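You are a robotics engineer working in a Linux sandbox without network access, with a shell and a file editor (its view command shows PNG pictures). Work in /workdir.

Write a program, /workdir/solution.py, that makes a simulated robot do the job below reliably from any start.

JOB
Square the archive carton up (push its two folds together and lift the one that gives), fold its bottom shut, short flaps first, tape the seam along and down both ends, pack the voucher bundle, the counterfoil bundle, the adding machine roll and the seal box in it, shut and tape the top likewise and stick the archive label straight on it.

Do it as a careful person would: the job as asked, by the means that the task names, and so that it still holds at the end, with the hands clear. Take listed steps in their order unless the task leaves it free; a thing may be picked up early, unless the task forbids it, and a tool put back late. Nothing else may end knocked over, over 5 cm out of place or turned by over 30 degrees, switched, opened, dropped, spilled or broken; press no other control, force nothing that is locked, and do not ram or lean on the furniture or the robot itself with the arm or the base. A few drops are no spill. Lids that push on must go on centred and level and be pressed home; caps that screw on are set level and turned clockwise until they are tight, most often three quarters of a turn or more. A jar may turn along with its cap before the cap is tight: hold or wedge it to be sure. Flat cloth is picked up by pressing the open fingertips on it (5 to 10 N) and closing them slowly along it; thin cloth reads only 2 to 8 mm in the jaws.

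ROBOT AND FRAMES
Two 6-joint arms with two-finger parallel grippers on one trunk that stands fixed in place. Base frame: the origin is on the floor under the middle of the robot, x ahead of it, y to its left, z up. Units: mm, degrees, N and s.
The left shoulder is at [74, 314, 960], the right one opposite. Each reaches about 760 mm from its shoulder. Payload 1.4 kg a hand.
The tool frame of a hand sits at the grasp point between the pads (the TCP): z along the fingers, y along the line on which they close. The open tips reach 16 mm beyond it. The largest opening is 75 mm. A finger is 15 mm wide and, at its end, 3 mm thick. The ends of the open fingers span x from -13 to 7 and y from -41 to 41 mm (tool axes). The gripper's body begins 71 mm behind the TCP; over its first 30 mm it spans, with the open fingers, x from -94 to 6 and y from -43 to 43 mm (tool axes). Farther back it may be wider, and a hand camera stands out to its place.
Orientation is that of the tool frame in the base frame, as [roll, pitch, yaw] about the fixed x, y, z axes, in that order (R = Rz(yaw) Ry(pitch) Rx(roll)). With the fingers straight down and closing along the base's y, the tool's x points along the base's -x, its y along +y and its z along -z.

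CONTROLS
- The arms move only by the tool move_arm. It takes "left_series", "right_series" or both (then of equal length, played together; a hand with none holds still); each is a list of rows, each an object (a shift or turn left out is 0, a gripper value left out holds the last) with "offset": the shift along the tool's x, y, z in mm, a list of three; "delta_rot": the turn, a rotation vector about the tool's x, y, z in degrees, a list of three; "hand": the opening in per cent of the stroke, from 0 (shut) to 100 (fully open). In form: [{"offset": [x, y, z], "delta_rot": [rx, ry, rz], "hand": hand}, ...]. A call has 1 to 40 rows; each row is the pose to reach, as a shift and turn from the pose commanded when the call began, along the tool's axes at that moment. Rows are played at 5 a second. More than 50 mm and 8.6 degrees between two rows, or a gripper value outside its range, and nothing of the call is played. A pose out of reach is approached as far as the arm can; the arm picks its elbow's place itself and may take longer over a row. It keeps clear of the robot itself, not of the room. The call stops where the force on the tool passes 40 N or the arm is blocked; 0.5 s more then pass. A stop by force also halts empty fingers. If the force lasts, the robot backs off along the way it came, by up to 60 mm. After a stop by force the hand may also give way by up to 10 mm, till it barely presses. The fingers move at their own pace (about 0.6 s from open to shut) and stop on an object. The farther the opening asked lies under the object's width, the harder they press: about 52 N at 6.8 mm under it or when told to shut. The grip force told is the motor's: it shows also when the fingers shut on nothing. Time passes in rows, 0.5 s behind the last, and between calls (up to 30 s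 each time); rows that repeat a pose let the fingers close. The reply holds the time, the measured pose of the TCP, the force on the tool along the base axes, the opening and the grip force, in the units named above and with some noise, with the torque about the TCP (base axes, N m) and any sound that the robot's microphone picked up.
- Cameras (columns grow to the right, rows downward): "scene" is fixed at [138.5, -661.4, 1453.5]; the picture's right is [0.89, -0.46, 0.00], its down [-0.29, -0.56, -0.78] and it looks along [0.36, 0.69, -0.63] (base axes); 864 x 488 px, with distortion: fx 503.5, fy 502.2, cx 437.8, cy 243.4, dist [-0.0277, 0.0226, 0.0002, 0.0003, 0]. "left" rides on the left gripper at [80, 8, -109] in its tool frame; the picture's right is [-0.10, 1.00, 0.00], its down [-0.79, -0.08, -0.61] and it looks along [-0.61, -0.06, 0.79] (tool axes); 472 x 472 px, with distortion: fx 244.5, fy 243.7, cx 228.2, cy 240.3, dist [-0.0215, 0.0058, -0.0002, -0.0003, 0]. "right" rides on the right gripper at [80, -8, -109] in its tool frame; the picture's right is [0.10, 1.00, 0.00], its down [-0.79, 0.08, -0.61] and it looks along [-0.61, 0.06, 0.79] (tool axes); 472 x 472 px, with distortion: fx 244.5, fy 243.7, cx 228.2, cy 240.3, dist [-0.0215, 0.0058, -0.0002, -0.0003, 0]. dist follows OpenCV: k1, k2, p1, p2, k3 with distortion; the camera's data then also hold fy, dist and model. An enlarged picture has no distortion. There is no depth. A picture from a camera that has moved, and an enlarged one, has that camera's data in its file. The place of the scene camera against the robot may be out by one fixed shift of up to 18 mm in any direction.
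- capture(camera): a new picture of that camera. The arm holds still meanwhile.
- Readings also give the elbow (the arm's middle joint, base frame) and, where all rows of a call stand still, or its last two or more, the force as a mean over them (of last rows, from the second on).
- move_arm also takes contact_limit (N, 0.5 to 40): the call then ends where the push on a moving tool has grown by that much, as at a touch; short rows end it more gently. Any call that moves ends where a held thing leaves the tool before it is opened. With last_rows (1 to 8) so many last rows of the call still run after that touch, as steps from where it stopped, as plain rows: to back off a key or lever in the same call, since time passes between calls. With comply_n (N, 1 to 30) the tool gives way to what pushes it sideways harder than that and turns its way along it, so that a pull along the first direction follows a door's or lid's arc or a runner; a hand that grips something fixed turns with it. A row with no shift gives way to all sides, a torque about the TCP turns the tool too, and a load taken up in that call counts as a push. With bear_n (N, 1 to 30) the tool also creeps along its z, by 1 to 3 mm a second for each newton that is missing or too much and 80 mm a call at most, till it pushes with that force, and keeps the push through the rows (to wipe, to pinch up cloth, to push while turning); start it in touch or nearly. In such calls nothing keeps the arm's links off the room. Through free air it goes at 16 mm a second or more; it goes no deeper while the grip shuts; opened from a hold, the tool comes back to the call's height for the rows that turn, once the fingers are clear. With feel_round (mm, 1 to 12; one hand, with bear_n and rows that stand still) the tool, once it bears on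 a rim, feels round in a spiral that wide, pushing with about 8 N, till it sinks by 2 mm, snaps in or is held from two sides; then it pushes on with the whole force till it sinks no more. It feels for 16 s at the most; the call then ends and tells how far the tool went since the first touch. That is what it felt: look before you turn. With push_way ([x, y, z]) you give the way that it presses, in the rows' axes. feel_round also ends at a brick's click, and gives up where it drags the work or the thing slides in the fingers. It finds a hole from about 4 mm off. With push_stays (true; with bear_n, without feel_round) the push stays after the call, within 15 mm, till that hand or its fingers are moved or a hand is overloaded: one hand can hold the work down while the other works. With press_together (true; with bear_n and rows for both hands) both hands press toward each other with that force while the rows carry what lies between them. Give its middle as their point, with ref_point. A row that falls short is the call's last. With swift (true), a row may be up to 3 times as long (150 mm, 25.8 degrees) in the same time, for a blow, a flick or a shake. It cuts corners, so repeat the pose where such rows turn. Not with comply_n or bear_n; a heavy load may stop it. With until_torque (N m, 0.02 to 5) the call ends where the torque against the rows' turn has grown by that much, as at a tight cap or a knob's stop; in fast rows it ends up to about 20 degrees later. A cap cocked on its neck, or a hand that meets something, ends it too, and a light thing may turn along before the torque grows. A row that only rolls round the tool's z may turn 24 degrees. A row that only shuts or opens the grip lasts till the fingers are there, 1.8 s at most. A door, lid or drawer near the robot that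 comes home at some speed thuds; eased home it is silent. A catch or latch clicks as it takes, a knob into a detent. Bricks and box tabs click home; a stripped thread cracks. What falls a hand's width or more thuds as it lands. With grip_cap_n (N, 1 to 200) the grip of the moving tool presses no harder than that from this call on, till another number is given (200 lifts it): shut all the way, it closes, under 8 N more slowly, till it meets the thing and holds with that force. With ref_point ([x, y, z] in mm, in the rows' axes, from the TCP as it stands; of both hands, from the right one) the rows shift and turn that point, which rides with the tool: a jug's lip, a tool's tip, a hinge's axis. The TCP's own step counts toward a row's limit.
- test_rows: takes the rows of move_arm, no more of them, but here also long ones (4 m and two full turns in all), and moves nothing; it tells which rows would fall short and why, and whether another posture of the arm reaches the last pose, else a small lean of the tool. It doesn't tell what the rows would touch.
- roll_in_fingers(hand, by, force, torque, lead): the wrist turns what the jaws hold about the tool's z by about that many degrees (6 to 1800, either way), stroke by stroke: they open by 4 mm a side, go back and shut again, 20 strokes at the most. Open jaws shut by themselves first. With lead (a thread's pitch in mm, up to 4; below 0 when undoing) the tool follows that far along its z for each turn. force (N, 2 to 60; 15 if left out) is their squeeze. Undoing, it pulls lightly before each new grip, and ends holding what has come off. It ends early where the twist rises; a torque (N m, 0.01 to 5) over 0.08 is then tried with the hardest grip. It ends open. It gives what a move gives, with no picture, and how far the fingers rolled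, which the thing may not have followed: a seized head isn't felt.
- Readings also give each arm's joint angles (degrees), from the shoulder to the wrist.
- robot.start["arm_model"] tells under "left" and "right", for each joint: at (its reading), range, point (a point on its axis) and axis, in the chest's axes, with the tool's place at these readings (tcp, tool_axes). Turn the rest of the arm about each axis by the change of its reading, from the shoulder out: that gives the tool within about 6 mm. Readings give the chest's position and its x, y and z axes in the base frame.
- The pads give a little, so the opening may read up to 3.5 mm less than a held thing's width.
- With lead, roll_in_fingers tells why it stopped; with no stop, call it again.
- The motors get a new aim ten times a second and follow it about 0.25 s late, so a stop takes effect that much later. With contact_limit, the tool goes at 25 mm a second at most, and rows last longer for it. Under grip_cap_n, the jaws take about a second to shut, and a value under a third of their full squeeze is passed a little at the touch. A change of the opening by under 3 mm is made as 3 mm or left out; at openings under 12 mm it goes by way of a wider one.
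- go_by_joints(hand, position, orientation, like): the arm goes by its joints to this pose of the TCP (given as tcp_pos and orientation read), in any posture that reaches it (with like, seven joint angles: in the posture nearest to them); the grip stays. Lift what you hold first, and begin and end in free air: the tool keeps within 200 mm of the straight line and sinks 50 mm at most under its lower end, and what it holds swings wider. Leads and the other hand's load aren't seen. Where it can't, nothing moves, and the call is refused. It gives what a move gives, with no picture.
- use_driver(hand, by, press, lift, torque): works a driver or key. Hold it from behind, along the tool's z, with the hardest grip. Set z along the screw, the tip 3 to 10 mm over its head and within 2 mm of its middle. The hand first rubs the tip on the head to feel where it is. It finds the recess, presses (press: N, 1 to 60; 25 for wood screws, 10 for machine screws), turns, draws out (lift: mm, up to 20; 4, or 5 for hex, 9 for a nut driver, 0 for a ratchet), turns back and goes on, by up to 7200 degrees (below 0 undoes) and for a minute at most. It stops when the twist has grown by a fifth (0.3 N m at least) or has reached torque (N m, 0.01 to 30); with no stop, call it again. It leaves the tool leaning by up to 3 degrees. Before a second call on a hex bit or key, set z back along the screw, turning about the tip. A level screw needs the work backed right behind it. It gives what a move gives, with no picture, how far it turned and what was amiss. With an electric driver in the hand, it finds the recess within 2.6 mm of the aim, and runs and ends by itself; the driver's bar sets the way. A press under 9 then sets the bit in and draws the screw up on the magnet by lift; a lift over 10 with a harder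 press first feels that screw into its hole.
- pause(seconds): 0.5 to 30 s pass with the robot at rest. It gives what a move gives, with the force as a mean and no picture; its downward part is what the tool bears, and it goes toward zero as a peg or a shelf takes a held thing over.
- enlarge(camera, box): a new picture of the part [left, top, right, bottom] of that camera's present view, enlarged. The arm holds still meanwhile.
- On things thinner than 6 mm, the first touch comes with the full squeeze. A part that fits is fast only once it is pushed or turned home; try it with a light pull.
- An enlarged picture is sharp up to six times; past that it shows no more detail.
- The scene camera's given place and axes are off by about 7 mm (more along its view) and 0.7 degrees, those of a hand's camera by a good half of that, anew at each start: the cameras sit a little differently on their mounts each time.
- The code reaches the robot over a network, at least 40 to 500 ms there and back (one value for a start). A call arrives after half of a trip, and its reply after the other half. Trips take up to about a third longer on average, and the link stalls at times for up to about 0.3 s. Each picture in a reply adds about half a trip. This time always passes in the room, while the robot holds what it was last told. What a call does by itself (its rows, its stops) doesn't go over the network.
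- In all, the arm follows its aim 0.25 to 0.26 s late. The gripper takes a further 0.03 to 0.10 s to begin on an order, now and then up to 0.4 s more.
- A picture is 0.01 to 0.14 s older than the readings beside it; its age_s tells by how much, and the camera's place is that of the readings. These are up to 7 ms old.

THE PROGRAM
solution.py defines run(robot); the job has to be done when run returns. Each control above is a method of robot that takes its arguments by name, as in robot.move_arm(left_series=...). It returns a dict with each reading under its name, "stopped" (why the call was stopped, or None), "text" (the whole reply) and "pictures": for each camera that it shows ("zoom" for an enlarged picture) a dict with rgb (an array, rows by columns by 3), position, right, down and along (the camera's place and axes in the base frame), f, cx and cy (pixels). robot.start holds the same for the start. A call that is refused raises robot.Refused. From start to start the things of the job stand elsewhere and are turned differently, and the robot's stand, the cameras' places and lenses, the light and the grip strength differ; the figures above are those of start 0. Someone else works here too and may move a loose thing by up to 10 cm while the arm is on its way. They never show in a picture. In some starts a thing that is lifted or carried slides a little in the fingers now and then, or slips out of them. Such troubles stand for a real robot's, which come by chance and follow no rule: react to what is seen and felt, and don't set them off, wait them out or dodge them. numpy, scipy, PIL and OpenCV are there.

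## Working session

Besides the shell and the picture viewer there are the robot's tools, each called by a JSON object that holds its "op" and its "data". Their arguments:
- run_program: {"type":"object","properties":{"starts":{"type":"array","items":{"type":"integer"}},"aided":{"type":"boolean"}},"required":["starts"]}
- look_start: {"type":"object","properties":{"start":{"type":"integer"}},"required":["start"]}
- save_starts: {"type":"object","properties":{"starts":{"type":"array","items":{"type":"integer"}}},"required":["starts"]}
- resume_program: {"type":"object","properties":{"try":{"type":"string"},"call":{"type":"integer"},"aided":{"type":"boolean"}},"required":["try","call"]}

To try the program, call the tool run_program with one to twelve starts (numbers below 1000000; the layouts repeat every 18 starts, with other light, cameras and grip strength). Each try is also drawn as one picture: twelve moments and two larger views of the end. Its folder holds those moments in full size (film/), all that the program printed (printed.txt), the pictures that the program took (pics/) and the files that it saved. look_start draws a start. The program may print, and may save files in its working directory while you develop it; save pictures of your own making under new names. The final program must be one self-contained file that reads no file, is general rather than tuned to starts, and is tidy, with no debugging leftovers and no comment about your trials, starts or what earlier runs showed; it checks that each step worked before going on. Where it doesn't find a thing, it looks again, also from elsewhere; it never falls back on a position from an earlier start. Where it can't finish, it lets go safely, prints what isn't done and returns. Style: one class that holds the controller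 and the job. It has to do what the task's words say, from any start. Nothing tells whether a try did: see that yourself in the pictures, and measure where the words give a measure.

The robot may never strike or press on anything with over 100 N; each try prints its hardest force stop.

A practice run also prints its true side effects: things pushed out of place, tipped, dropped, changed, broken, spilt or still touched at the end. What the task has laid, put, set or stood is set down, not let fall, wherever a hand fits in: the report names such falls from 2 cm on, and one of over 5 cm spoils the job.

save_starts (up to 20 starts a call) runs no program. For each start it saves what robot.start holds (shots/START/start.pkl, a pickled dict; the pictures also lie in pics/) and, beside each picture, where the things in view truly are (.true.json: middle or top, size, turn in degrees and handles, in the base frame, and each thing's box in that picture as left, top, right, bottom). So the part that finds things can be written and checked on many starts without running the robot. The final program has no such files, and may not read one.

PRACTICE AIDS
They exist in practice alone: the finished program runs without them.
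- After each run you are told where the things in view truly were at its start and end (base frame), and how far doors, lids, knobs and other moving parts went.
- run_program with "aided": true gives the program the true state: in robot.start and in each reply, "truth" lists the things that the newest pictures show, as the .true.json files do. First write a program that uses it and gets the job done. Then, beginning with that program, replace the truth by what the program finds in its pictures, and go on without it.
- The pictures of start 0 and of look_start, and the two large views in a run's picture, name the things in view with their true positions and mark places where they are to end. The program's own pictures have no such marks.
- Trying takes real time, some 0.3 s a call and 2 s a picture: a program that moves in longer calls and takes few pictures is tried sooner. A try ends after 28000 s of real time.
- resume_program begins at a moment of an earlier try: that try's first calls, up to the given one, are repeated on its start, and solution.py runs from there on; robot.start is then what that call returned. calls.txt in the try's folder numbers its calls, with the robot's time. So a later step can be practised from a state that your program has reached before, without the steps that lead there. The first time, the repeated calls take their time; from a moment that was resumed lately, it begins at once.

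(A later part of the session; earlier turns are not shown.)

```bash
cd /workdir; cat src/b_motion.py
```

```text
class CartonJob:
    """The controller of both arms, their eyes and the job. A step that goes wrong raises RuntimeError."""

    def __init__(self, robot):
        self.robot = robot
        self.arms = both(lambda hand: self.read_model(robot.start, hand))
        self.scene = SimpleNamespace(mount=np.eye(4), shot=None)
        self.obstacles, self.white = {}, {}
        self.places, self.shapes, self.latest = {}, {}, []
        self.note(robot.start)
        for hand in HANDS:
            self.adopt(hand)
        self.scene.shot = self.read_picture('scene', robot.start['pictures']['scene'])

    # ------------------------------------------------------------------ the arms' model

    @staticmethod
    def read_model(start, hand):
        model, joints, chest = start['arm_model'][hand], [0, 1, 3, 4, 5, 6], vec(*start['chest position'])
        u, _, vt = np.linalg.svd(np.array(model['tool_axes']).T)
        limits = np.array(model['range'], float)[joints].T
        limits[0, 2] = LEAST_ELBOW
        return SimpleNamespace(
            zero=np.array(model['at'])[joints], limits=limits,
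            points=np.array(model['point'])[joints] + chest, axes=unit(np.array(model['axis'])[joints]),
            tool=pose(u @ vt, model['tcp'] + chest), offsets=np.zeros(6), base=np.zeros(3), flex=1.,
            mount=np.eye(4), load=NO_LOAD)

    def links(self, hand, q):
        """How each link has moved from the model's posture."""
        arm, link, links = self.arms[hand], np.eye(4), []
        for axis, point, angle in zip(arm.axes, arm.points, q - arm.zero):
            link = link @ pose(rot(*axis * angle), point, point)
            links.append(link)
        return links

    def read_pose(self, hand, q):
        """The tool's pose as the robot reads it at these joint angles."""
        return self.links(hand, q)[-1] @ self.arms[hand].tool

    def sag(self, hand, q):
        """The angles by which the links bend under their own weight."""
        arm, links = self.arms[hand], self.links(hand, q)
        centres = np.vstack([(arm.points[1:4] + arm.points[2:5]) / 2, arm.points[5],
                             arm.points[5] + 50 * arm.tool[:3, 2]])
        torque, moment, mass = np.zeros(6), np.zeros(3), 0
        for i, link_mass in ((5, .7), (4, .4), (3, .45), (2, 1.), (1, 1.5)):
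            moment, mass = moment + link_mass * apply(links[i], centres[i - 1]), mass + link_mass
            lever = (moment - mass * apply(links[i], arm.points[i])) / 1000
            torque[i] = cross(lever, (0, 0, -9.81)) @ (links[i][:3, :3] @ arm.axes[i])
        return FLEX * torque + PLAY * np.tanh(torque / .1)

    def bend(self, hand, q):
        return self.arms[hand].offsets + self.arms[hand].flex * self.sag(hand, q)

    def true_pose(self, hand, q):
        return shifted(self.read_pose(hand, q + self.bend(hand, q)), *self.arms[hand].base)

    def jacobian(self, hand, q, point=(0, 0, 0)):
        """The tool's pose, and how a point of it shifts (m) and turns for a radian of each joint."""
        arm, links = self.arms[hand], self.links(hand, q)
        tool = links[-1] @ arm.tool
        place, columns = apply(tool, point), []
        for link, axis, on_axis in zip(links, arm.axes, arm.points):
            axis = link[:3, :3] @ axis
            columns.append([*cross(axis, place - apply(link, on_axis)) / 1000, *axis])
        return tool, np.array(columns).T

    def inverse_kinematics(self, hand, target, q, rounds=30):
        """The joint angles near q for a true pose, and by how much they miss it; the turn yields before the place."""
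        arm = self.arms[hand]
        low, high = arm.limits + vec([3], [-3])
        q = np.clip(q, low, high)
        for i in range(rounds):
            if i < 2 or i % 3 == 0:
                bend = self.bend(hand, q)
            tool, slope = self.jacobian(hand, q + bend)
            slope *= vec(1000, 1000, 1000, 35, 35, 35)[:, None]
            shift, turn = target[:3, 3] - arm.base - tool[:3, 3], rotvec(target[:3, :3] @ tool[:3, :3].T)
            error, step = np.r_[shift, 35 * np.radians(turn)], np.zeros(6)
            for _ in range(2):
                slope[:, (q <= low) & (step < 0) | (q >= high) & (step > 0)] = 0
                damping = 20 + 30 * np.linalg.norm(error)
                step = np.degrees(np.linalg.solve(slope.T @ slope + damping * np.eye(6), slope.T @ error))
            if abs(step).max() < .01:
                break
            q = np.clip(q + step * min(1, 25 / abs(step).max()), low, high)
        return q, vec(np.linalg.norm(shift), np.linalg.norm(turn))

    def posture(self, hand, target):
        """The best joint angles for a pose, and by how much they miss it."""
        arm = self.arms[hand]
        reach = target[:3, 3] - arm.points[0]
        heading = vec(-SIDE[hand] * np.degrees(np.arctan2(reach[1], reach[0])), 0, 0, 0, 0, 0)
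        found = []
        for seed in (arm.goal_q, *(heading + p for p in POSTURES)):
            found.append(self.inverse_kinematics(hand, target, seed))
            if found[-1][1].sum() < 1:
                break
        return min(found, key=lambda item: item[1].sum())

    def strain(self, hand, way, room=6, opening=None, others=None):
        """How badly the hand would follow these poses: 0 if it reaches all of them with room to spare."""
        q, worst = self.posture(hand, way[0])[0], 0
        for target in way:
            q, miss = self.inverse_kinematics(hand, target, q)
            worst = max(worst, miss.sum() + max(0, room - self.clearance(self.balls(hand, q, opening), others)))
        return worst

    @staticmethod
    def best(options, cost, enough=1.):
        """The first option whose cost is small enough, else the one that costs least."""
        tried = []
        for option in options:
            tried.append((cost(option), len(tried), option))
            if tried[-1][0] <= enough:
                break
        return min(tried)[2]

    def balls(self, hand, q, opening=None):
        """Balls that fill the arm and what it holds; those of the two fingers come first."""
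        arm = self.arms[hand]
        links = self.links(hand, q + arm.offsets)
        opening = arm.opening if opening is None else opening
        spread = np.outer(opening / 2 + .6 * FINGER[:, 3], (0, 1, 0, 0))
        tool = np.vstack([FINGER + spread, FINGER - spread, PALM, arm.load.balls])
        tool[:, :3] = apply(links[-1] @ arm.tool, tool[:, :3])
        _, shoulder, elbow, wrist, knuckle, _ = map(apply, links, arm.points)
        housing = elbow + 50 * cross(unit(wrist - elbow), links[2][:3, :3] @ arm.axes[2])
        balls = np.vstack([tool, [*knuckle, 40], [*knuckle - 40 * links[4][:3, :3] @ arm.axes[4], 38],
                           np.c_[np.linspace(housing, wrist, 6), [74, 72, 60, 50, 44, 42]],
                           np.c_[np.linspace(shoulder, elbow, 5), [48, 48, 46, 52, 70]]])
        return balls + (*arm.base, 0)

    def add_obstacle(self, name, p, points):
        """Keep clear of the box, square to the pose p, that holds these points of its frame."""
        low, high = np.min(points, axis=0), np.max(points, axis=0)
        self.obstacles[name] = (p @ frame(*(low + high) / 2), (high - low) / 2)

    def clearance(self, balls, others=None):
        """The least room between these balls and the obstacles or other balls."""
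        room = 999
        for centre, half in self.obstacles.values():
            outside = abs((balls[:, :3] - centre[:3, 3]) @ centre[:3, :3]) - half
            distance = np.linalg.norm(np.maximum(outside, 0), axis=1) + np.minimum(outside.max(1), 0)
            room = min(room, (distance - balls[:, 3]).min())
        if others is not None:
            room = min(room, (cdist(balls[:, :3], others[:, :3]) - balls[:, 3:] - others[:, 3]).min())
        return room

    # ------------------------------------------------------------------ motion

    def call(self, control, **arguments):
        reply = getattr(self.robot, control)(**arguments)
        self.note(reply)
        if reply['stopped']:
            for hand in HANDS:
                self.adopt(hand)
                if f'({hand} hand): the held thing left' in reply['stopped']:
                    self.release(hand)
            raise RuntimeError(reply['stopped'])
        return reply

    def note(self, reply):
        for hand, arm in self.arms.items():
            if hand + '_tcp_pos' in reply:
                arm.q = np.array(reply[hand + '_joint angles'])[[0, 1, 3, 4, 5, 6]]
                arm.opening, arm.force = reply[hand + '_opening'], vec(*reply[hand + '_wrist_force'])

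    def where(self, hand):
        return self.true_pose(hand, self.arms[hand].q)

    def goal(self, hand):
        return self.true_pose(hand, self.arms[hand].goal_q)

    def held_up(self, hand):
        return self.where(hand)[2, 3] - self.goal(hand)[2, 3]

    def adopt(self, hand):
        """Take the measured pose as the commanded one, as the robot does at a stop."""
        arm = self.arms[hand]
        arm.goal_q, arm.command, arm.exact = arm.q.copy(), self.read_pose(hand, arm.q), False
        arm.push, arm.trim, arm.next_trim = np.zeros(3), np.zeros(6), np.zeros(6)

    def release(self, hand):
        """Note that what the hand held now lies beneath it."""
        arm, (x, y, _) = self.arms[hand], self.where(hand)[:3, 3]
        if arm.load.name in GOODS:
            board, half = self.obstacles['goods board']
            height = BOARD if (abs(apply(inverse(board), (x, y, 0))) < half)[:2].all() else DESK
            self.places[arm.load.name] = pose(self.places[arm.load.name][:3, :3], (x, y, height))
        arm.load = NO_LOAD

    def anchor(self, hand):
        """In free air, give an absolute command, so that the commanded pose is known exactly."""
        arm = self.arms[hand]
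        command = self.command(hand, arm.goal_q, np.zeros(3), np.zeros(6))
        angles = Rotation.from_matrix(command[:3, :3]).as_euler('xyz', degrees=True)
        try:
            self.call('go_by_joints', hand=hand, position=command[:3, 3].tolist(), orientation=angles.tolist(),
                      like=np.insert(arm.goal_q, 2, 0).tolist())
        except self.robot.Refused:
            return
        arm.command, arm.exact = command, True
        arm.push, arm.trim, arm.next_trim = np.zeros(3), np.zeros(6), np.zeros(6)

    def command(self, hand, q, push, trim):
        """The pose to command so that the soft arm, at q, carries its load and pushes with this force."""
        load = self.arms[hand].load
        torque = push @ self.jacobian(hand, q, load.contact)[1][:3]
        if load.weight:
            torque += load.weight * self.jacobian(hand, q, load.middle)[1][2]
        return self.read_pose(hand, q + GIVE * torque + trim)

    def firm(self, hand, normal=None):
        """With the next move, make up for the arm's lag, except along the normal of what it touches."""
        arm = self.arms[hand]
        lag = arm.goal_q - arm.q
        if normal is not None:
            slope = normal @ self.jacobian(hand, arm.q, arm.load.contact)[1][:3]
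            lag = lag - GIVE * slope * (slope @ lag) / (slope @ (GIVE * slope))
        most = GIVE * (8, 8, 8, 2, 2, 2)
        arm.next_trim = np.clip(arm.trim + .8 * lag, -most, most)

    def plan(self, ways, speed, spin, least):
        """The joint angles of each row along straight lines through the hands' waypoints."""
        count = max(map(len, ways.values()))
        ways = {hand: [self.goal(hand)] + way + way[-1:] * (count - len(way)) for hand, way in ways.items()}
        rows = {hand: [self.arms[hand].goal_q] for hand in ways}
        for i in range(count):
            length = max((apart(*way[i:i + 2]) * 5 / (speed, spin)).max() for way in ways.values())
            steps = max(least, int(np.ceil(length - 1e-3)))
            for (hand, way), j in itertools.product(ways.items(), range(steps)):
                target = blend(way[i], way[i + 1], (j + 1) / steps)
                q, miss = self.inverse_kinematics(hand, target, rows[hand][-1])
                if (miss > (10, 35)).any():
                    raise RuntimeError(f'the {hand} hand cannot reach {target[:3, 3].round()}')
                rows[hand].append(q)
        return rows

    def move(self, left=None, right=None, speed=200, spin=40, least=1, **options):
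        """Move the hands along straight lines through true poses, one or a list of them for each."""
        ways = {hand: way if isinstance(way, list) else [way]
                for hand, way in zip(HANDS, (left, right)) if way is not None}
        self.play(self.plan(ways, speed, spin, least), **options)

    def play(self, rows, push=None, opening=None, hold=0, **options):
        """Play rows of joint angles. A hand's push (N) grows evenly on the way and stays after it."""
        states = {}
        for hand, angles in rows.items():
            arm = self.arms[hand]
            force = (push or {}).get(hand, arm.push)
            if not np.any(force) and np.any(arm.push):
                arm.next_trim = np.zeros(6)
            states[hand] = np.c_[angles, np.linspace(np.r_[arm.push, arm.trim], np.r_[force, arm.next_trim],
                                                     len(angles))]
        steps = [both(lambda hand: (None, self.arms[hand].command))]
        for i in range(1, len(angles)):
            for parts in itertools.count(1):
                new = [{hand: (state, self.command(hand, *np.split(state, (6, 9))))
                        for hand, state in ((h, s[i - 1] + (s[i] - s[i - 1]) * t) for h, s in states.items())}
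                       for t in np.linspace(0, 1, parts + 1)[1:]]
                if parts > 8 or all((apart(a[hand][1], b[hand][1]) < (49, 8.4)).all()
                                    for a, b in zip(steps[-1:] + new, new) for hand in rows):
                    break
            steps += new
        steps = steps[1:] + steps[-1:] * hold
        for chunk in np.array_split(steps, -(-len(steps) // 40)):
            series = {hand + '_series': [self.row(hand, step[hand][1], opening) for step in chunk] for hand in rows}
            self.call('move_arm', **series, **options)
            for hand in rows:
                arm = self.arms[hand]
                (arm.goal_q, arm.push, arm.trim), arm.command = np.split(chunk[-1][hand][0], (6, 9)), chunk[-1][hand][1]

    def row(self, hand, command, opening):
        change = inverse(self.arms[hand].command) @ command
        row = {'offset': change[:3, 3].tolist(), 'delta_rot': rotvec(change[:3, :3]).tolist()}
        if opening and hand in opening:
            row['hand'] = float(np.clip(opening[hand] / .75, 0, 100))
        return row

    def grip(self, hand, opening, cap=200):
        """Open the fingers to so many mm, or shut them with a force of cap at most."""
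        arm = self.arms[hand]
        self.call('move_arm', grip_cap_n=cap, **{hand + '_series': [self.row(hand, arm.command, {hand: opening})]})
        return arm.opening

    def route(self, hand, start, end, opening, others):
        """Postures that lead from start to end, clear of the obstacles and of other balls."""
        arm, ends = self.arms[hand], (start, end)
        rooms = [self.clearance(self.balls(hand, q, opening), others) for q in ends]

        def clear(way):
            return all(self.clearance(self.balls(hand, q, opening), others)
                       >= min(18, *(room - 1 + abs(q - e).max() / 2 for room, e in zip(rooms, ends)))
                       for a, b in zip(way, way[1:]) for q in np.linspace(a, b, int(abs(b - a).max() / 3) + 2)[1:])

        def detours():
            yield []
            for d in (40, 80, 130, 190):
                up, back = ([self.inverse_kinematics(hand, away(self.true_pose(hand, q)), q)[0] for q in ends]
                            for away in (lambda p: shifted(p, -.2 * d, 0, d), lambda p: backed(p, .6 * d)))
                yield from (up[:1], up[1:], up, [back[0], up[1]], [up[0], back[1]], back)
            random = np.random.default_rng(0)
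            for _ in range(300):
                spread = random.uniform(.3, 1.5) * vec(15, 25, 25, 25, 20, 15)
                yield [np.clip(random.normal(q, spread), arm.limits[0] + 3, arm.limits[1] - 3) for q in ends]

        for via in detours():
            if clear([start, *via, end]):
                return np.array([start, *via, end])
        raise RuntimeError(f'the {hand} hand finds no free way')

    def travel(self, left=None, right=None, opening=None):
        """Go through free air to a pose or a posture for each hand; an idle hand makes room."""
        ends = {hand: end if np.ndim(end) == 1 else self.posture(hand, end)[0]
                for hand, end in zip(HANDS, (left, right)) if end is not None}
        for hand, arm in self.arms.items():
            if hand not in ends and not (arm.push.any() or arm.load.name) and abs(arm.goal_q - PARKED).max() > 10:
                ends[hand] = PARKED
        widths = both(lambda hand: max(self.arms[hand].opening, (opening or {}).get(hand, 0)))
        now = both(lambda hand: self.arms[hand].goal_q)

        def leg(hands, postures):
            still = self.balls(OTHER[hands[0]], postures[OTHER[hands[0]]]) if len(hands) == 1 else None
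            ways = {hand: self.route(hand, postures[hand], ends[hand], widths[hand], still) for hand in hands}
            turns = {hand: np.r_[0, np.cumsum(abs(np.diff(ways[hand], axis=0)).max(1) + 1e-6)] for hand in hands}
            count = int(max(turn[-1] for turn in turns.values()) / 7) + 3
            return {hand: np.array([np.interp(np.linspace(0, turn[-1], count), turn, joint)
                                    for joint in ways[hand].T]).T for hand, turn in turns.items()}

        legs = [leg(list(ends), now)]
        if len(ends) == 2:
            rooms = [self.room_between(*pair) for pair in zip(*map(legs[0].get, HANDS))]
            if min(rooms) < min(15, rooms[0] - 2, rooms[-1] - 2):
                first = max(HANDS, key=lambda hand: self.room_between(**{**now, hand: ends[hand]}))
                legs = [leg([first], now), leg([OTHER[first]], {**now, first: ends[first]})]
        for hand in ends:
            self.arms[hand].next_trim = np.zeros(6)
        for rows in legs:
            self.play(rows, opening=opening, push=FREE)
        for hand in ends:
            if not self.arms[hand].exact and self.clearance(self.balls(hand, ends[hand])) > 12:
                self.anchor(hand)

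    def room_between(self, left, right):
        a, b = self.balls('left', left), self.balls('right', right)
        return (cdist(a[:, :3], b[:, :3]) - a[:, 3:] - b[:, 3]).min()

    # ------------------------------------------------------------------ pictures

    def read_picture(self, camera, picture):
        u, _, vt = np.linalg.svd(np.c_[picture['right'], picture['down'], picture['along']])
        lens = np.array([[picture['f'], 0, picture['cx']], [0, picture.get('fy', picture['f']), picture['cy']],
                         [0, 0, 1]])
        shot = SimpleNamespace(camera=camera, rgb=np.ascontiguousarray(picture['rgb']), lens=lens,
                               dist=vec(*picture.get('dist', [0] * 5)), told=pose(u @ vt, picture['position']),
                               q=both(lambda hand: self.arms[hand].q), free=None,
                               opening=both(lambda hand: self.arms[hand].opening))
        if camera != 'scene':
            shot.told = inverse(self.read_pose(camera, shot.q[camera])) @ shot.told
        self.place_picture(shot)
        return shot

    def camera_pose(self, shot):
        if shot.camera == 'scene':
            return shot.told @ self.scene.mount
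        return self.true_pose(shot.camera, shot.q[shot.camera]) @ shot.told @ self.arms[shot.camera].mount

    def place_picture(self, shot):
        """Work out the camera's true pose, and which pixels the arms leave free."""
        shot.pose, free = self.camera_pose(shot), np.ones(shot.rgb.shape[:2], np.uint8)
        if shot.camera != 'scene':
            tool = self.true_pose(shot.camera, shot.q[shot.camera])
            finger = np.array([(9, -3, 18), (-5, -3, 18), (9, 6, 18), (-5, 6, 18), (9, -3, -60), (9, 30, -60),
                               (-96, -3, -55), (-96, 24, -55)]) + (0, shot.opening[shot.camera] / 2, 0)
            body = list(itertools.product((-96, 9), (-53, 53), (-58, -135)))
            for part in (finger, finger * (1, -1, 1), body):
                outline = cv2.convexHull(project(shot, apply(tool, part)).round().astype(np.int32))
                cv2.fillConvexPoly(free, outline, 0)
        for hand in HANDS:
            balls = self.balls(hand, shot.q[hand], shot.opening[hand])
            if hand == shot.camera:
                balls = balls[2 * len(FINGER) + len(PALM) + len(self.arms[hand].load.balls):]
            for ball in balls:
                sight = ball[:3] - shot.pose[:3, 3]
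                if sight @ shot.pose[:3, 2] > .5 * np.linalg.norm(sight) > .6 * ball[3]:
                    axes = facing(sight, shot.pose[:3, 0] + .01)[:, :2].T * (1.15 * ball[3] + 4)
                    rim = ball[:3] + np.c_[cos(np.arange(0, 360, 30)), sin(np.arange(0, 360, 30))] @ axes
                    cv2.fillConvexPoly(free, np.clip(project(shot, rim), -9000, 9000).round().astype(np.int32), 0)
        shot.free = cv2.erode(free, np.ones((5, 5)), borderValue=0)

    def capture(self, hand):
        return self.read_picture(hand, self.call('capture', camera=hand)['pictures'][hand])

    def enlarge(self, centre, radius):
        """Pictures of a place by the scene camera: one, or none if it does not see the place."""
        shot = self.scene.shot
        self.place_picture(shot)
        size, pixel = shot.rgb.shape[1::-1], project(shot, centre)
        half = shot.lens[0, 0] * radius / np.linalg.norm(shot.pose[:3, 3] - centre)
        low, high = np.clip([pixel - half, pixel + half], 0, size).astype(int)
        if min(high - low) < max(20, half / 2):
            return []
        reply = self.call('enlarge', camera='scene', box=[*low.tolist(), *high.tolist()])
        return [self.read_picture('scene', reply['pictures']['zoom'])]

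    def survey(self):
        """Pictures of the desk from many postures, taken well above anything that stands on it."""
        self.add_obstacle('deck', frame(), ((-150, -500, 600), (150, 500, 890)))
        self.add_obstacle('desk', frame(), ((250, -1000, 600), (1200, 1000, DESK + 100)))
        self.add_obstacle('leaflet', LEAFLET, ((-360, -170, 45), (360, 170, 65)))
        shots = []
        for i, q in enumerate(SURVEY):
            self.travel(vec(*q), vec(*q), SHUT)
            shots += [self.capture(hand) for hand in HANDS]
            if i in (3, 5):
                shots += self.enlarge(vec(740, -70, 880), 300) + self.enlarge(vec(470, -90, 770), 520)
        return shots
```

```bash
cd /workdir; cat src/c_calibration.py src/d_sight.py; sed -n 1,75p src/e_erect.py
```

```text
    # ------------------------------------------------------------------ calibration

    @staticmethod
    def features(shot, plane, size):
        """Features of a plane in a picture: their places on it, their rays and their descriptors."""
        step = 1.2
        grey = cv2.cvtColor(shot.rgb, cv2.COLOR_RGB2GRAY).astype(np.float32)
        view, free = (rectify(shot, image, plane, size, step) for image in (grey, shot.free))
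        free = cv2.erode(free, np.ones((9, 9)))
        if free.sum() < 3000:
            return None
        view = 255 * np.clip(view / np.percentile(view[free > 0], 98), 0, 1) ** .8
        sift = cv2.SIFT_create(1500, contrastThreshold=.02, enable_precise_upscale=True)
        points, descriptors = sift.detectAndCompute(view.astype(np.uint8), free)
        if len(points) < 20:
            return None
        places = np.array([point.pt for point in points]) * step
        local = apply(inverse(shot.pose) @ plane, np.c_[places, np.zeros(len(places))])
        return SimpleNamespace(places=places, rays=unit(local),
                               descriptors=np.sqrt(descriptors / descriptors.sum(1, keepdims=True)))

    def match(self, shots, plane, size, reach, flat):
        """Rows (picture, ray, other picture, ray) for features that lie within reach of each other on a plane."""
        found, rows = [self.features(shot, plane, size) for shot in shots], []
        for (i, a), (j, b) in itertools.combinations(enumerate(found), 2):
            if a is None or b is None or shots[i].camera == shots[j].camera == 'scene':
                continue
            likeness = a.descriptors @ b.descriptors.T * (cdist(a.places, b.places) < reach)
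            best, (second, first) = likeness.argmax(1), np.sort(likeness, axis=1)[:, -2:].T
            good = (likeness.argmax(0)[best] == np.arange(len(best))) & (first > .88) & (1 - first < .7 * (1 - second))
            if flat and good.sum() >= 12:
                inliers = cv2.findHomography(a.places[good], b.places[best[good]], cv2.RANSAC, 2.5)[1]
                good[good] = inliers.ravel() > 0
            if good.sum() >= (12 if flat else 3):
                ends = [np.c_[np.full(good.sum(), k), rays] for k, rays in ((i, a.rays[good]), (j, b.rays[best[good]]))]
                rows.append(np.hstack(ends[::-1] if shots[j].camera == 'scene' else ends)[:30])
        return np.vstack(rows + [np.zeros((0, 8))])

    @staticmethod
    def bundle(shots, leaflet, on_leaflet, on_desk, scales):
        """The cameras' poses and the leaflet's plane that explain the matches best, whatever the arms read."""
        def unpack(x):
            cameras = np.array([shot.pose @ nudge(six) for shot, six in zip(shots, x[3:].reshape(-1, 6))])
            return cameras, leaflet @ nudge([*x[:2], 0, 0, 0, x[2]])

        def sights(cameras, rows):
            return [(cameras[k, :3, 3], np.einsum('nij,nj->ni', cameras[k, :3, :3], rays))
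                    for k, rays in ((rows[:, c].astype(int), rows[:, c + 1:c + 4]) for c in (0, 4))]

        def errors(x):
            cameras, plane = unpack(x)
            (a, u), (b, v) = sights(cameras, on_leaflet)
            spots = a + u * ((plane[:3, 3] - a) @ plane[:3, 2] / (u @ plane[:3, 2]))[:, None]
            misses = (unit(spots - b) - v).ravel()
            (a, u), (b, v) = sights(cameras, on_desk)
            base = unit(b - a)
            spans = np.sqrt(1 - ((base * u).sum(1) ** 2 + (base * v).sum(1) ** 2) / 2)
            return 244 * np.r_[misses, (np.cross(u, v) * base).sum(1) / spans]

        sigma = np.r_[1, 5, 60, [1, 1, 1, 4, 4, 4] * len(shots)]
        x = 0 * sigma
        for scale in scales:
            x = least_squares(errors, x, 0 * x, sigma, scale, 2)[0]
        return unpack(x)

    def fit_arms(self, shots, cameras, leaflet):
        """Set the errors of the arms and cameras so that they explain these poses, up to their common frame."""
        def regauged(p, x):
            middle = vec(400, 0, 1000)
            return shifted(nudge(x[:6]) @ pose(p[:3, :3], (p[:3, 3] - middle) * (1 + x[6] / 100)), *middle)

        def errors(x):
            for arm, values in zip(self.arms.values(), x[13:].reshape(2, 16)):
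                arm.offsets, arm.base, arm.flex = values[:6], values[6:9], 1 + values[15]
                arm.mount = nudge(values[9:15])
            self.scene.mount = nudge(x[7:13])
            gaps = [inverse(self.camera_pose(shot)) @ regauged(camera, x) for shot, camera in zip(shots, cameras)]
            return np.ravel([[*rotvec(gap[:3, :3]) / .08, *gap[:3, 3] / (1.5 if shot.camera == 'scene' else .6)]
                             for shot, gap in zip(shots, gaps)])

        sigma = np.r_[[5] * 3, [50] * 3, 3, [.7] * 3, 10, 10, 15,
                      ([1, .6, .6, 2.5, 2.5, 2.5] + [7] * 3 + [.3] * 3 + [2.5, 2.5, 6, .15]) * 2]
        x = 0 * sigma
        for scale in (100, 8, 2):
            x, left = least_squares(errors, x, 0 * x, sigma, scale, 2)
        return regauged(leaflet, x), np.median(abs(left))

    def calibrate(self, shots):
        """Find how far the arms and the cameras truly are from their readings, from what the pictures share."""
        leaflet, on_desk = LEAFLET, np.zeros((0, 8))
        for reach, scales in ((200, (30, 6, 1.5)), (15, (2, 1, .5))):
            on_leaflet = self.match(shots, leaflet @ frame(-420, -230), (840, 460), reach, True)
            if reach < 100:
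                on_desk = self.match(shots, frame(230, -650, DESK + 25), (520, 1150), 70, False)
            cameras, leaflet = self.bundle(shots, leaflet, on_leaflet, on_desk, scales)
            matched = np.bincount(np.r_[on_leaflet, on_desk][:, [0, 4]].astype(int).ravel(), minlength=len(shots)) > 60
            leaflet, misfit = self.fit_arms(list(itertools.compress(shots, matched)), cameras[matched], leaflet)
            for shot in shots:
                self.place_picture(shot)
        if misfit > 1.5 or matched.sum() < 14:
            raise RuntimeError('the pictures do not agree with each other')
        self.learn_white(shots, leaflet)
        return leaflet

    def learn_white(self, shots, leaflet):
        """Take the leaflet's paper for white, for each camera."""
        for camera in (*HANDS, 'scene'):
            views = [(rectify(shot, shot.rgb, leaflet @ frame(-120, -100), (240, 200), 4),
                      rectify(shot, shot.free, leaflet @ frame(-120, -100), (240, 200), 4))
                     for shot in shots if shot.camera == camera]
            whites = [np.percentile(rgb[free > 0], 75, axis=0) for rgb, free in views if free.mean() > .3]
            self.white[camera] = np.median(whites or [(200, 200, 200)], axis=0).astype(np.float32)

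    # ------------------------------------------------------------------ finding things

    def likeness(self, shots, shape, p, moves, step):
        """How well the pictures show the shape at the pose p after each of these moves (x, y, z, yaw): 0 to 1."""
        turns, which = np.unique(moves[:, 3], return_inverse=True)
        turns = np.array([p[:3, :3] @ rot(z=yaw) for yaw in turns])
        centres = apply(p, moves[:, :3])
        size = np.ptp(corners(shape), axis=0).max()
        sums, counts = np.zeros((2, len(moves))), np.zeros((2, len(moves)))
        for shot in shots:
            blur = np.clip(.5 * step * shot.lens[0, 0] / np.linalg.norm(shot.pose[:3, 3] - p[:3, 3]), .6, 12)
            image = cv2.GaussianBlur(shot.rgb.astype(np.float32), (0, 0), blur) / self.white[shot.camera]
            image = np.dstack([image, shot.free.astype(np.float32)])

            def pixels(points):
                places = np.einsum('tij,nj->tni', turns, points)[which] + centres[:, None]
                return project(shot, places).astype(np.float32)

            edges, spots = samples(shape, apply(inverse(p), shot.pose[:3, 3]), size / (8 if step > 2 else 20))
            if not len(edges) or not len(spots):
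                continue
            at = pixels(edges[:, :3])
            across = (pixels(edges[:, :3] + edges[:, 3:]) - at)[..., ::-1] * np.float32([1, -1])
            across *= (.6 + blur) / (np.linalg.norm(across, axis=2, keepdims=True) + 1e-6)
            a, b, inside = (cv2.remap(image, where, None, cv2.INTER_LINEAR)
                            for where in (at + across, at - across, pixels(spots[:, :3])))
            contrast = np.linalg.norm((a - b)[..., :3], axis=2)
            tint = np.log(inside[..., :3] + .03) - np.log(spots[:, 3:] + .03)
            shade = tint.mean(2, keepdims=True)
            fit = np.exp(-(((tint - shade) / .17) ** 2).sum(2) - (shade[..., 0] / .9) ** 2)
            for i, (value, free) in enumerate(((contrast / (contrast + .15), a[..., 3] * b[..., 3]),
                                               (fit, inside[..., 3]))):
                sums[i] += (value * free).mean(1)
                counts[i] += free.mean(1)
        return (.65, .35) @ (sums / (counts + .15)) * np.clip(counts[0] / .45, 0, 1)

    def locate(self, shots, shape, guess, reach=25, turn=10, lift=0):
        """The pose near the guess at which the pictures show the shape best, and how well they do."""
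        radius = np.linalg.norm(corners(shape)[:, :2], axis=1).max()

        def search(p, step, *spans):
            grids = (np.linspace(-span, span, 2 * int(np.ceil(span / unit_step - .01)) + 1)
                     for span, unit_step in zip(spans, (step, step, step, np.degrees(1.5 * step / radius))))
            moves, found = np.array(list(itertools.product(*grids))), []
            scores = np.concatenate([self.likeness(shots, shape, p, part, step)
                                     for part in np.array_split(moves, len(moves) // 3000 + 1)])
            while scores.max() > -1 and len(found) < 4:
                best = moves[scores.argmax()]
                found.append((p @ frame(*best), scores.max()))
                scores[np.linalg.norm(moves[:, :2] - best[:2], axis=1) < 2.5 * step] = -1
            return found

        step = np.clip(reach / 8, 3, min(radius / 5, 13))
        found = search(guess, step, reach, reach, lift, turn)
        while step > .7:
            spans = step, step, step * (lift > 0), np.degrees(1.5 * step / radius) * (turn > 0)
            step /= 2 if step < 5 else 2.5
            found = sorted((search(p, step, *spans)[0] for p, _ in found), key=lambda item: -item[1])
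            found = found[:3 if step > 2.5 else 1]
        return found[0]

    def level(self, shots, height):
        """Shift the frame in which the arms and cameras were calibrated up by height."""
        for arm in self.arms.values():
            arm.base = arm.base + (0, 0, height)
        told = self.scene.shot.told
        self.scene.mount = inverse(told) @ shifted(told @ self.scene.mount, z=height)
        for shot in shots:
            self.place_picture(shot)

    def search(self, shots, options, turn):
        """Which of these (shape, pose) the pictures show, there or a hand's width off: (score, index, pose)."""
        found = []
        for index, (shape, guess) in enumerate(options):
            for reach, most, doubt in ((24, 12, 0), (120, 180, .03)):
                p, score = self.locate(shots, shape, guess, reach, min(turn, most))
                found.append((score - doubt, index, p))
        return max(found, key=lambda item: item[0])

    def hide_behind_carton(self, shots, place):
        """Do not use the scene camera's pixels where the carton stands in front of a place."""
        centre, half = self.obstacles['carton']
        box = apply(centre, half * list(itertools.product((-1, 1), repeat=3)))
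        for shot in shots:
            if shot.camera == 'scene' and np.diff(cdist([shot.pose[:3, 3]], [centre[:3, 3], place])) > 50:
                cv2.fillConvexPoly(shot.free, cv2.convexHull(project(shot, box).round().astype(np.int32)), 0)

    def viewpoints(self, hands, centre, distance, attempt):
        """Postures with room round them from which the hands' cameras see a place; others at each attempt."""
        postures, others = {}, None
        for hand in hands:
            options = (pose(leaning(-SIDE[hand] * (heading + (0, -22, 18)[attempt % 3]), lean), centre,
                            (15, 0, distance * part - 109))
                       for part in (1, .85, 1.15) for lean in (48, 38, 58, 28) for heading in (62, 45, 25, 80, 0))
            view = self.best(options, lambda p: self.strain(hand, [p], 25, 0, others), 3)
            postures[hand] = self.posture(hand, view)[0]
            others = self.balls(hand, postures[hand], 0)
        return postures

    def find(self, name, options, hands=HANDS, turn=25, shots=None):
        """Look for a thing, from several sides if need be; note where it is, and tell which (shape, pose) it has."""
        guess, seen = options[0][1], []
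        points = np.vstack([apply(p, corners(shape)) for shape, p in options])
        centre, radius = (points.min(0) + points.max(0)) / 2, np.linalg.norm(np.ptp(points, axis=0)) / 2
        self.add_obstacle(name, guess, apply(inverse(guess), points))
        for attempt in range(4):
            if attempt or not shots:
                distance = np.clip(2.1 * radius + 40 * attempt, 280, 400)
                postures = self.viewpoints(hands, centre, distance, attempt)
                if not self.attempt(self.travel, *map(postures.get, HANDS), SHUT):
                    continue
                shots = [self.capture(hand) for hand in hands] + self.enlarge(centre, radius + 120)
            if 'carton' in self.obstacles:
                self.hide_behind_carton(shots, centre)
            score, index, p = self.search(shots, options, turn)
            expected = any((apart(p, other) < (8, 5)).all() for other in [options[index][1], *seen])
            seen.append(p)
            if score + .06 * expected > {'carton': .32, 'label': .55}.get(name, .37):
                self.places[name], self.shapes[name], self.latest = p, options[index][0], shots
                self.add_obstacle(name, p, corners(self.shapes[name]))
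                return index
        raise RuntimeError(f'the {name} is not to be seen')

    def look_round(self):
        """Calibrate, find all things of the job and choose the place of work between them."""
        shots = self.survey()
        leaflet = self.calibrate(shots)
        shots = [shots[i] for i in (0, 1, 2, 3, 4, 5, 6, 7, 10, 11, -2, -1)]
        label = self.locate(shots, LABEL_SHAPE, frame(405, -375, 834), 190, 10)[0]
        label = self.locate(shots, LABEL_SHAPE, label, 12, 4, 18)[0]
        self.level(shots, 840 - label[2, 3])
        leaflet = self.locate(shots, LEAFLET_SHAPE, shifted(leaflet, z=840 - label[2, 3]), 200, 3)[0]
        self.add_obstacle('leaflet', leaflet, ((-210, -160, -20), (210, 151, 0)))
        self.add_obstacle('desk', frame(), ((250, -1000, 600), (1200, 1000, DESK)))
        self.find('label', [(LABEL_SHAPE, shifted(label, z=840 - label[2, 3]))], ['right'], 10, shots)
        feeder = self.places['feeder'] = shifted(self.places['label'], z=DESK - 840)
        self.add_obstacle('feeder', feeder, ((-33, -60, 0), (86, 60, 87)))
        self.add_obstacle('tape board', feeder, ((-58, -235, 0), (222, 95, 12)))
        self.add_obstacle('tape sign', feeder, ((212, -235, 0), (222, 95, 28)))
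        self.find('gun', [(GUN_SHAPE, feeder @ frame(97, -213, 41, -90))], ['right'], 15, shots)
        for name, good in GOODS.items():
            turn = 0 if good[0][0] == good[0][1] else 90
            guess = self.locate(shots, good_shape(*good), frame(510, 270, BOARD), 200, turn)[0]
            self.find(name, [(good_shape(*good), guess)], ['left'], turn, shots)
        voucher, counterfoil = (self.places[name][:3, 3] for name in list(GOODS)[:2])
        board = pose(facing((0, 0, 1), voucher - counterfoil), (voucher + counterfoil) / 2)
        self.add_obstacle('goods board', board, ((-142, -80, -12), (142, 80, 0)))
        self.find('carton', [(FLAT_SHAPE, frame(455, 40, DESK))], HANDS, 35, shots)

        right = feeder[1, 3] + 95
        left = apply(board, [(x, y, 0) for x in (-140, 140) for y in (-80, 80)])[:, 1].min()
        near, far = feeder[0, 3] - 88, apply(leaflet, (0, -151, 0))[0]
        y = right + 288 + np.clip((left - right - 460) / 3, 0, 20)
        self.places['flat'] = frame(min(480 - .3 * max(y, 0), far - 130), y, DESK)
        self.places['work'] = frame(np.clip(440, near + 112, far - 150), np.clip(-30, right + 144, left - 146))

    # ------------------------------------------------------------------ squaring and turning the carton

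    def find_carton(self, guess=None, shape=None):
        self.find('carton', [(shape or self.shapes['carton'], self.places['carton'] if guess is None else guess)])

    def attempt(self, action, *arguments):
        """Do an action, and tell whether it went through; if not, let go."""
        try:
            action(*arguments)
            return True
        except (RuntimeError, self.robot.Refused) as trouble:
            print(f'Trouble: {trouble}')
            self.let_go()
            return False

    def persist(self, action, *arguments):
        """Try an action till it goes through, four times at most."""
        if not any(self.attempt(action, *arguments) for _ in range(3)):
            action(*arguments)

    def let_go(self):
        """Stop pushing, open the fingers unless they carry something, and draw back and up from what they touch."""
        busy = [hand for hand, arm in self.arms.items()
                if arm.push.any() or arm.load.name or self.clearance(self.balls(hand, arm.q)) < 15]
        for hand in busy:
            arm = self.arms[hand]
            with suppress(RuntimeError, self.robot.Refused):
                self.move(**{hand: self.where(hand)}, push=FREE, least=3)
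                if arm.opening > 1 and not arm.load.name:
                    self.grip(hand, arm.opening + 12)
                away = shifted(backed(self.where(hand), 25), z=25)
                self.move(**{hand: [away, shifted(away, -10, 0, 40)]}, speed=80)

    def change(self, action, shape, height, place='carton'):
        """Repeat an action till the carton is seen to have this shape, with its middle at this height."""
        for _ in range(3):
            self.attempt(action)
            p = shifted(self.places[place], z=height - self.places[place][2, 3])
            if self.find('carton', [(shape, p), (self.shapes['carton'], self.places['carton'])]) == 0:
                return
        raise RuntimeError('the carton does not take its shape')

    def approach(self, ways, opening=SHUT, speed=60):
        """Travel to the first pose of each hand's way to the carton, then follow the rest of it."""
        self.travel(opening=opening, **{hand: way[0] for hand, way in ways.items()})
        self.move(**{hand: way[1:] for hand, way in ways.items()}, speed=speed)

    def press(self, push, **options):
        """Stay, and let the hands' pushes grow or fade."""
        self.move(**{hand: self.goal(hand) for hand in push}, push=push, **{'least': 3, **options})

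    def slide_flat(self):
        """Slide the flat carton under two fingertips to where both of its folds can be reached."""
        start, end = self.places['carton'], self.places['flat']
        fingers = {'left': pose(leaning(-30, 20), (0, 60, 11), TIP), 'right': pose(leaning(30, 20), (0, -200, 14), TIP)}
        self.approach(both(lambda hand: [shifted(start @ fingers[hand], z=up) for up in (45, 0)]))
        self.press(both(lambda hand: (0, 0, -5)))
        shifts = both(lambda hand: ((end - start) @ fingers[hand])[:3, 3])
        self.move(**both(lambda hand: [blend(start, end, t) @ fingers[hand] for t in (.25, .5, .75, 1)]), speed=50,
                  push=both(lambda hand: 2 * shifts[hand] / (np.linalg.norm(shifts[hand]) + 5) + (0, 0, -5)))
        for _ in range(2):
            for hand in HANDS:
                self.firm(hand, vec(0, 0, 1))
            self.press(both(lambda hand: self.arms[hand].push))
        self.press(FREE)
        self.move(**both(lambda hand: shifted(end @ fingers[hand], z=50)), speed=100)
        self.find_carton(end)

    def push_folds(self):
        """Squeeze the two folds, lift the right one, and bend the walls past square so that they spring back to it."""
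        for _ in range(3):
            if (abs(self.places['carton'] - self.places['flat'])[:2, [0, 3]] > ((1, 18), (.07, 7))).any():
                self.slide_flat()
        flat = self.places['carton']
```

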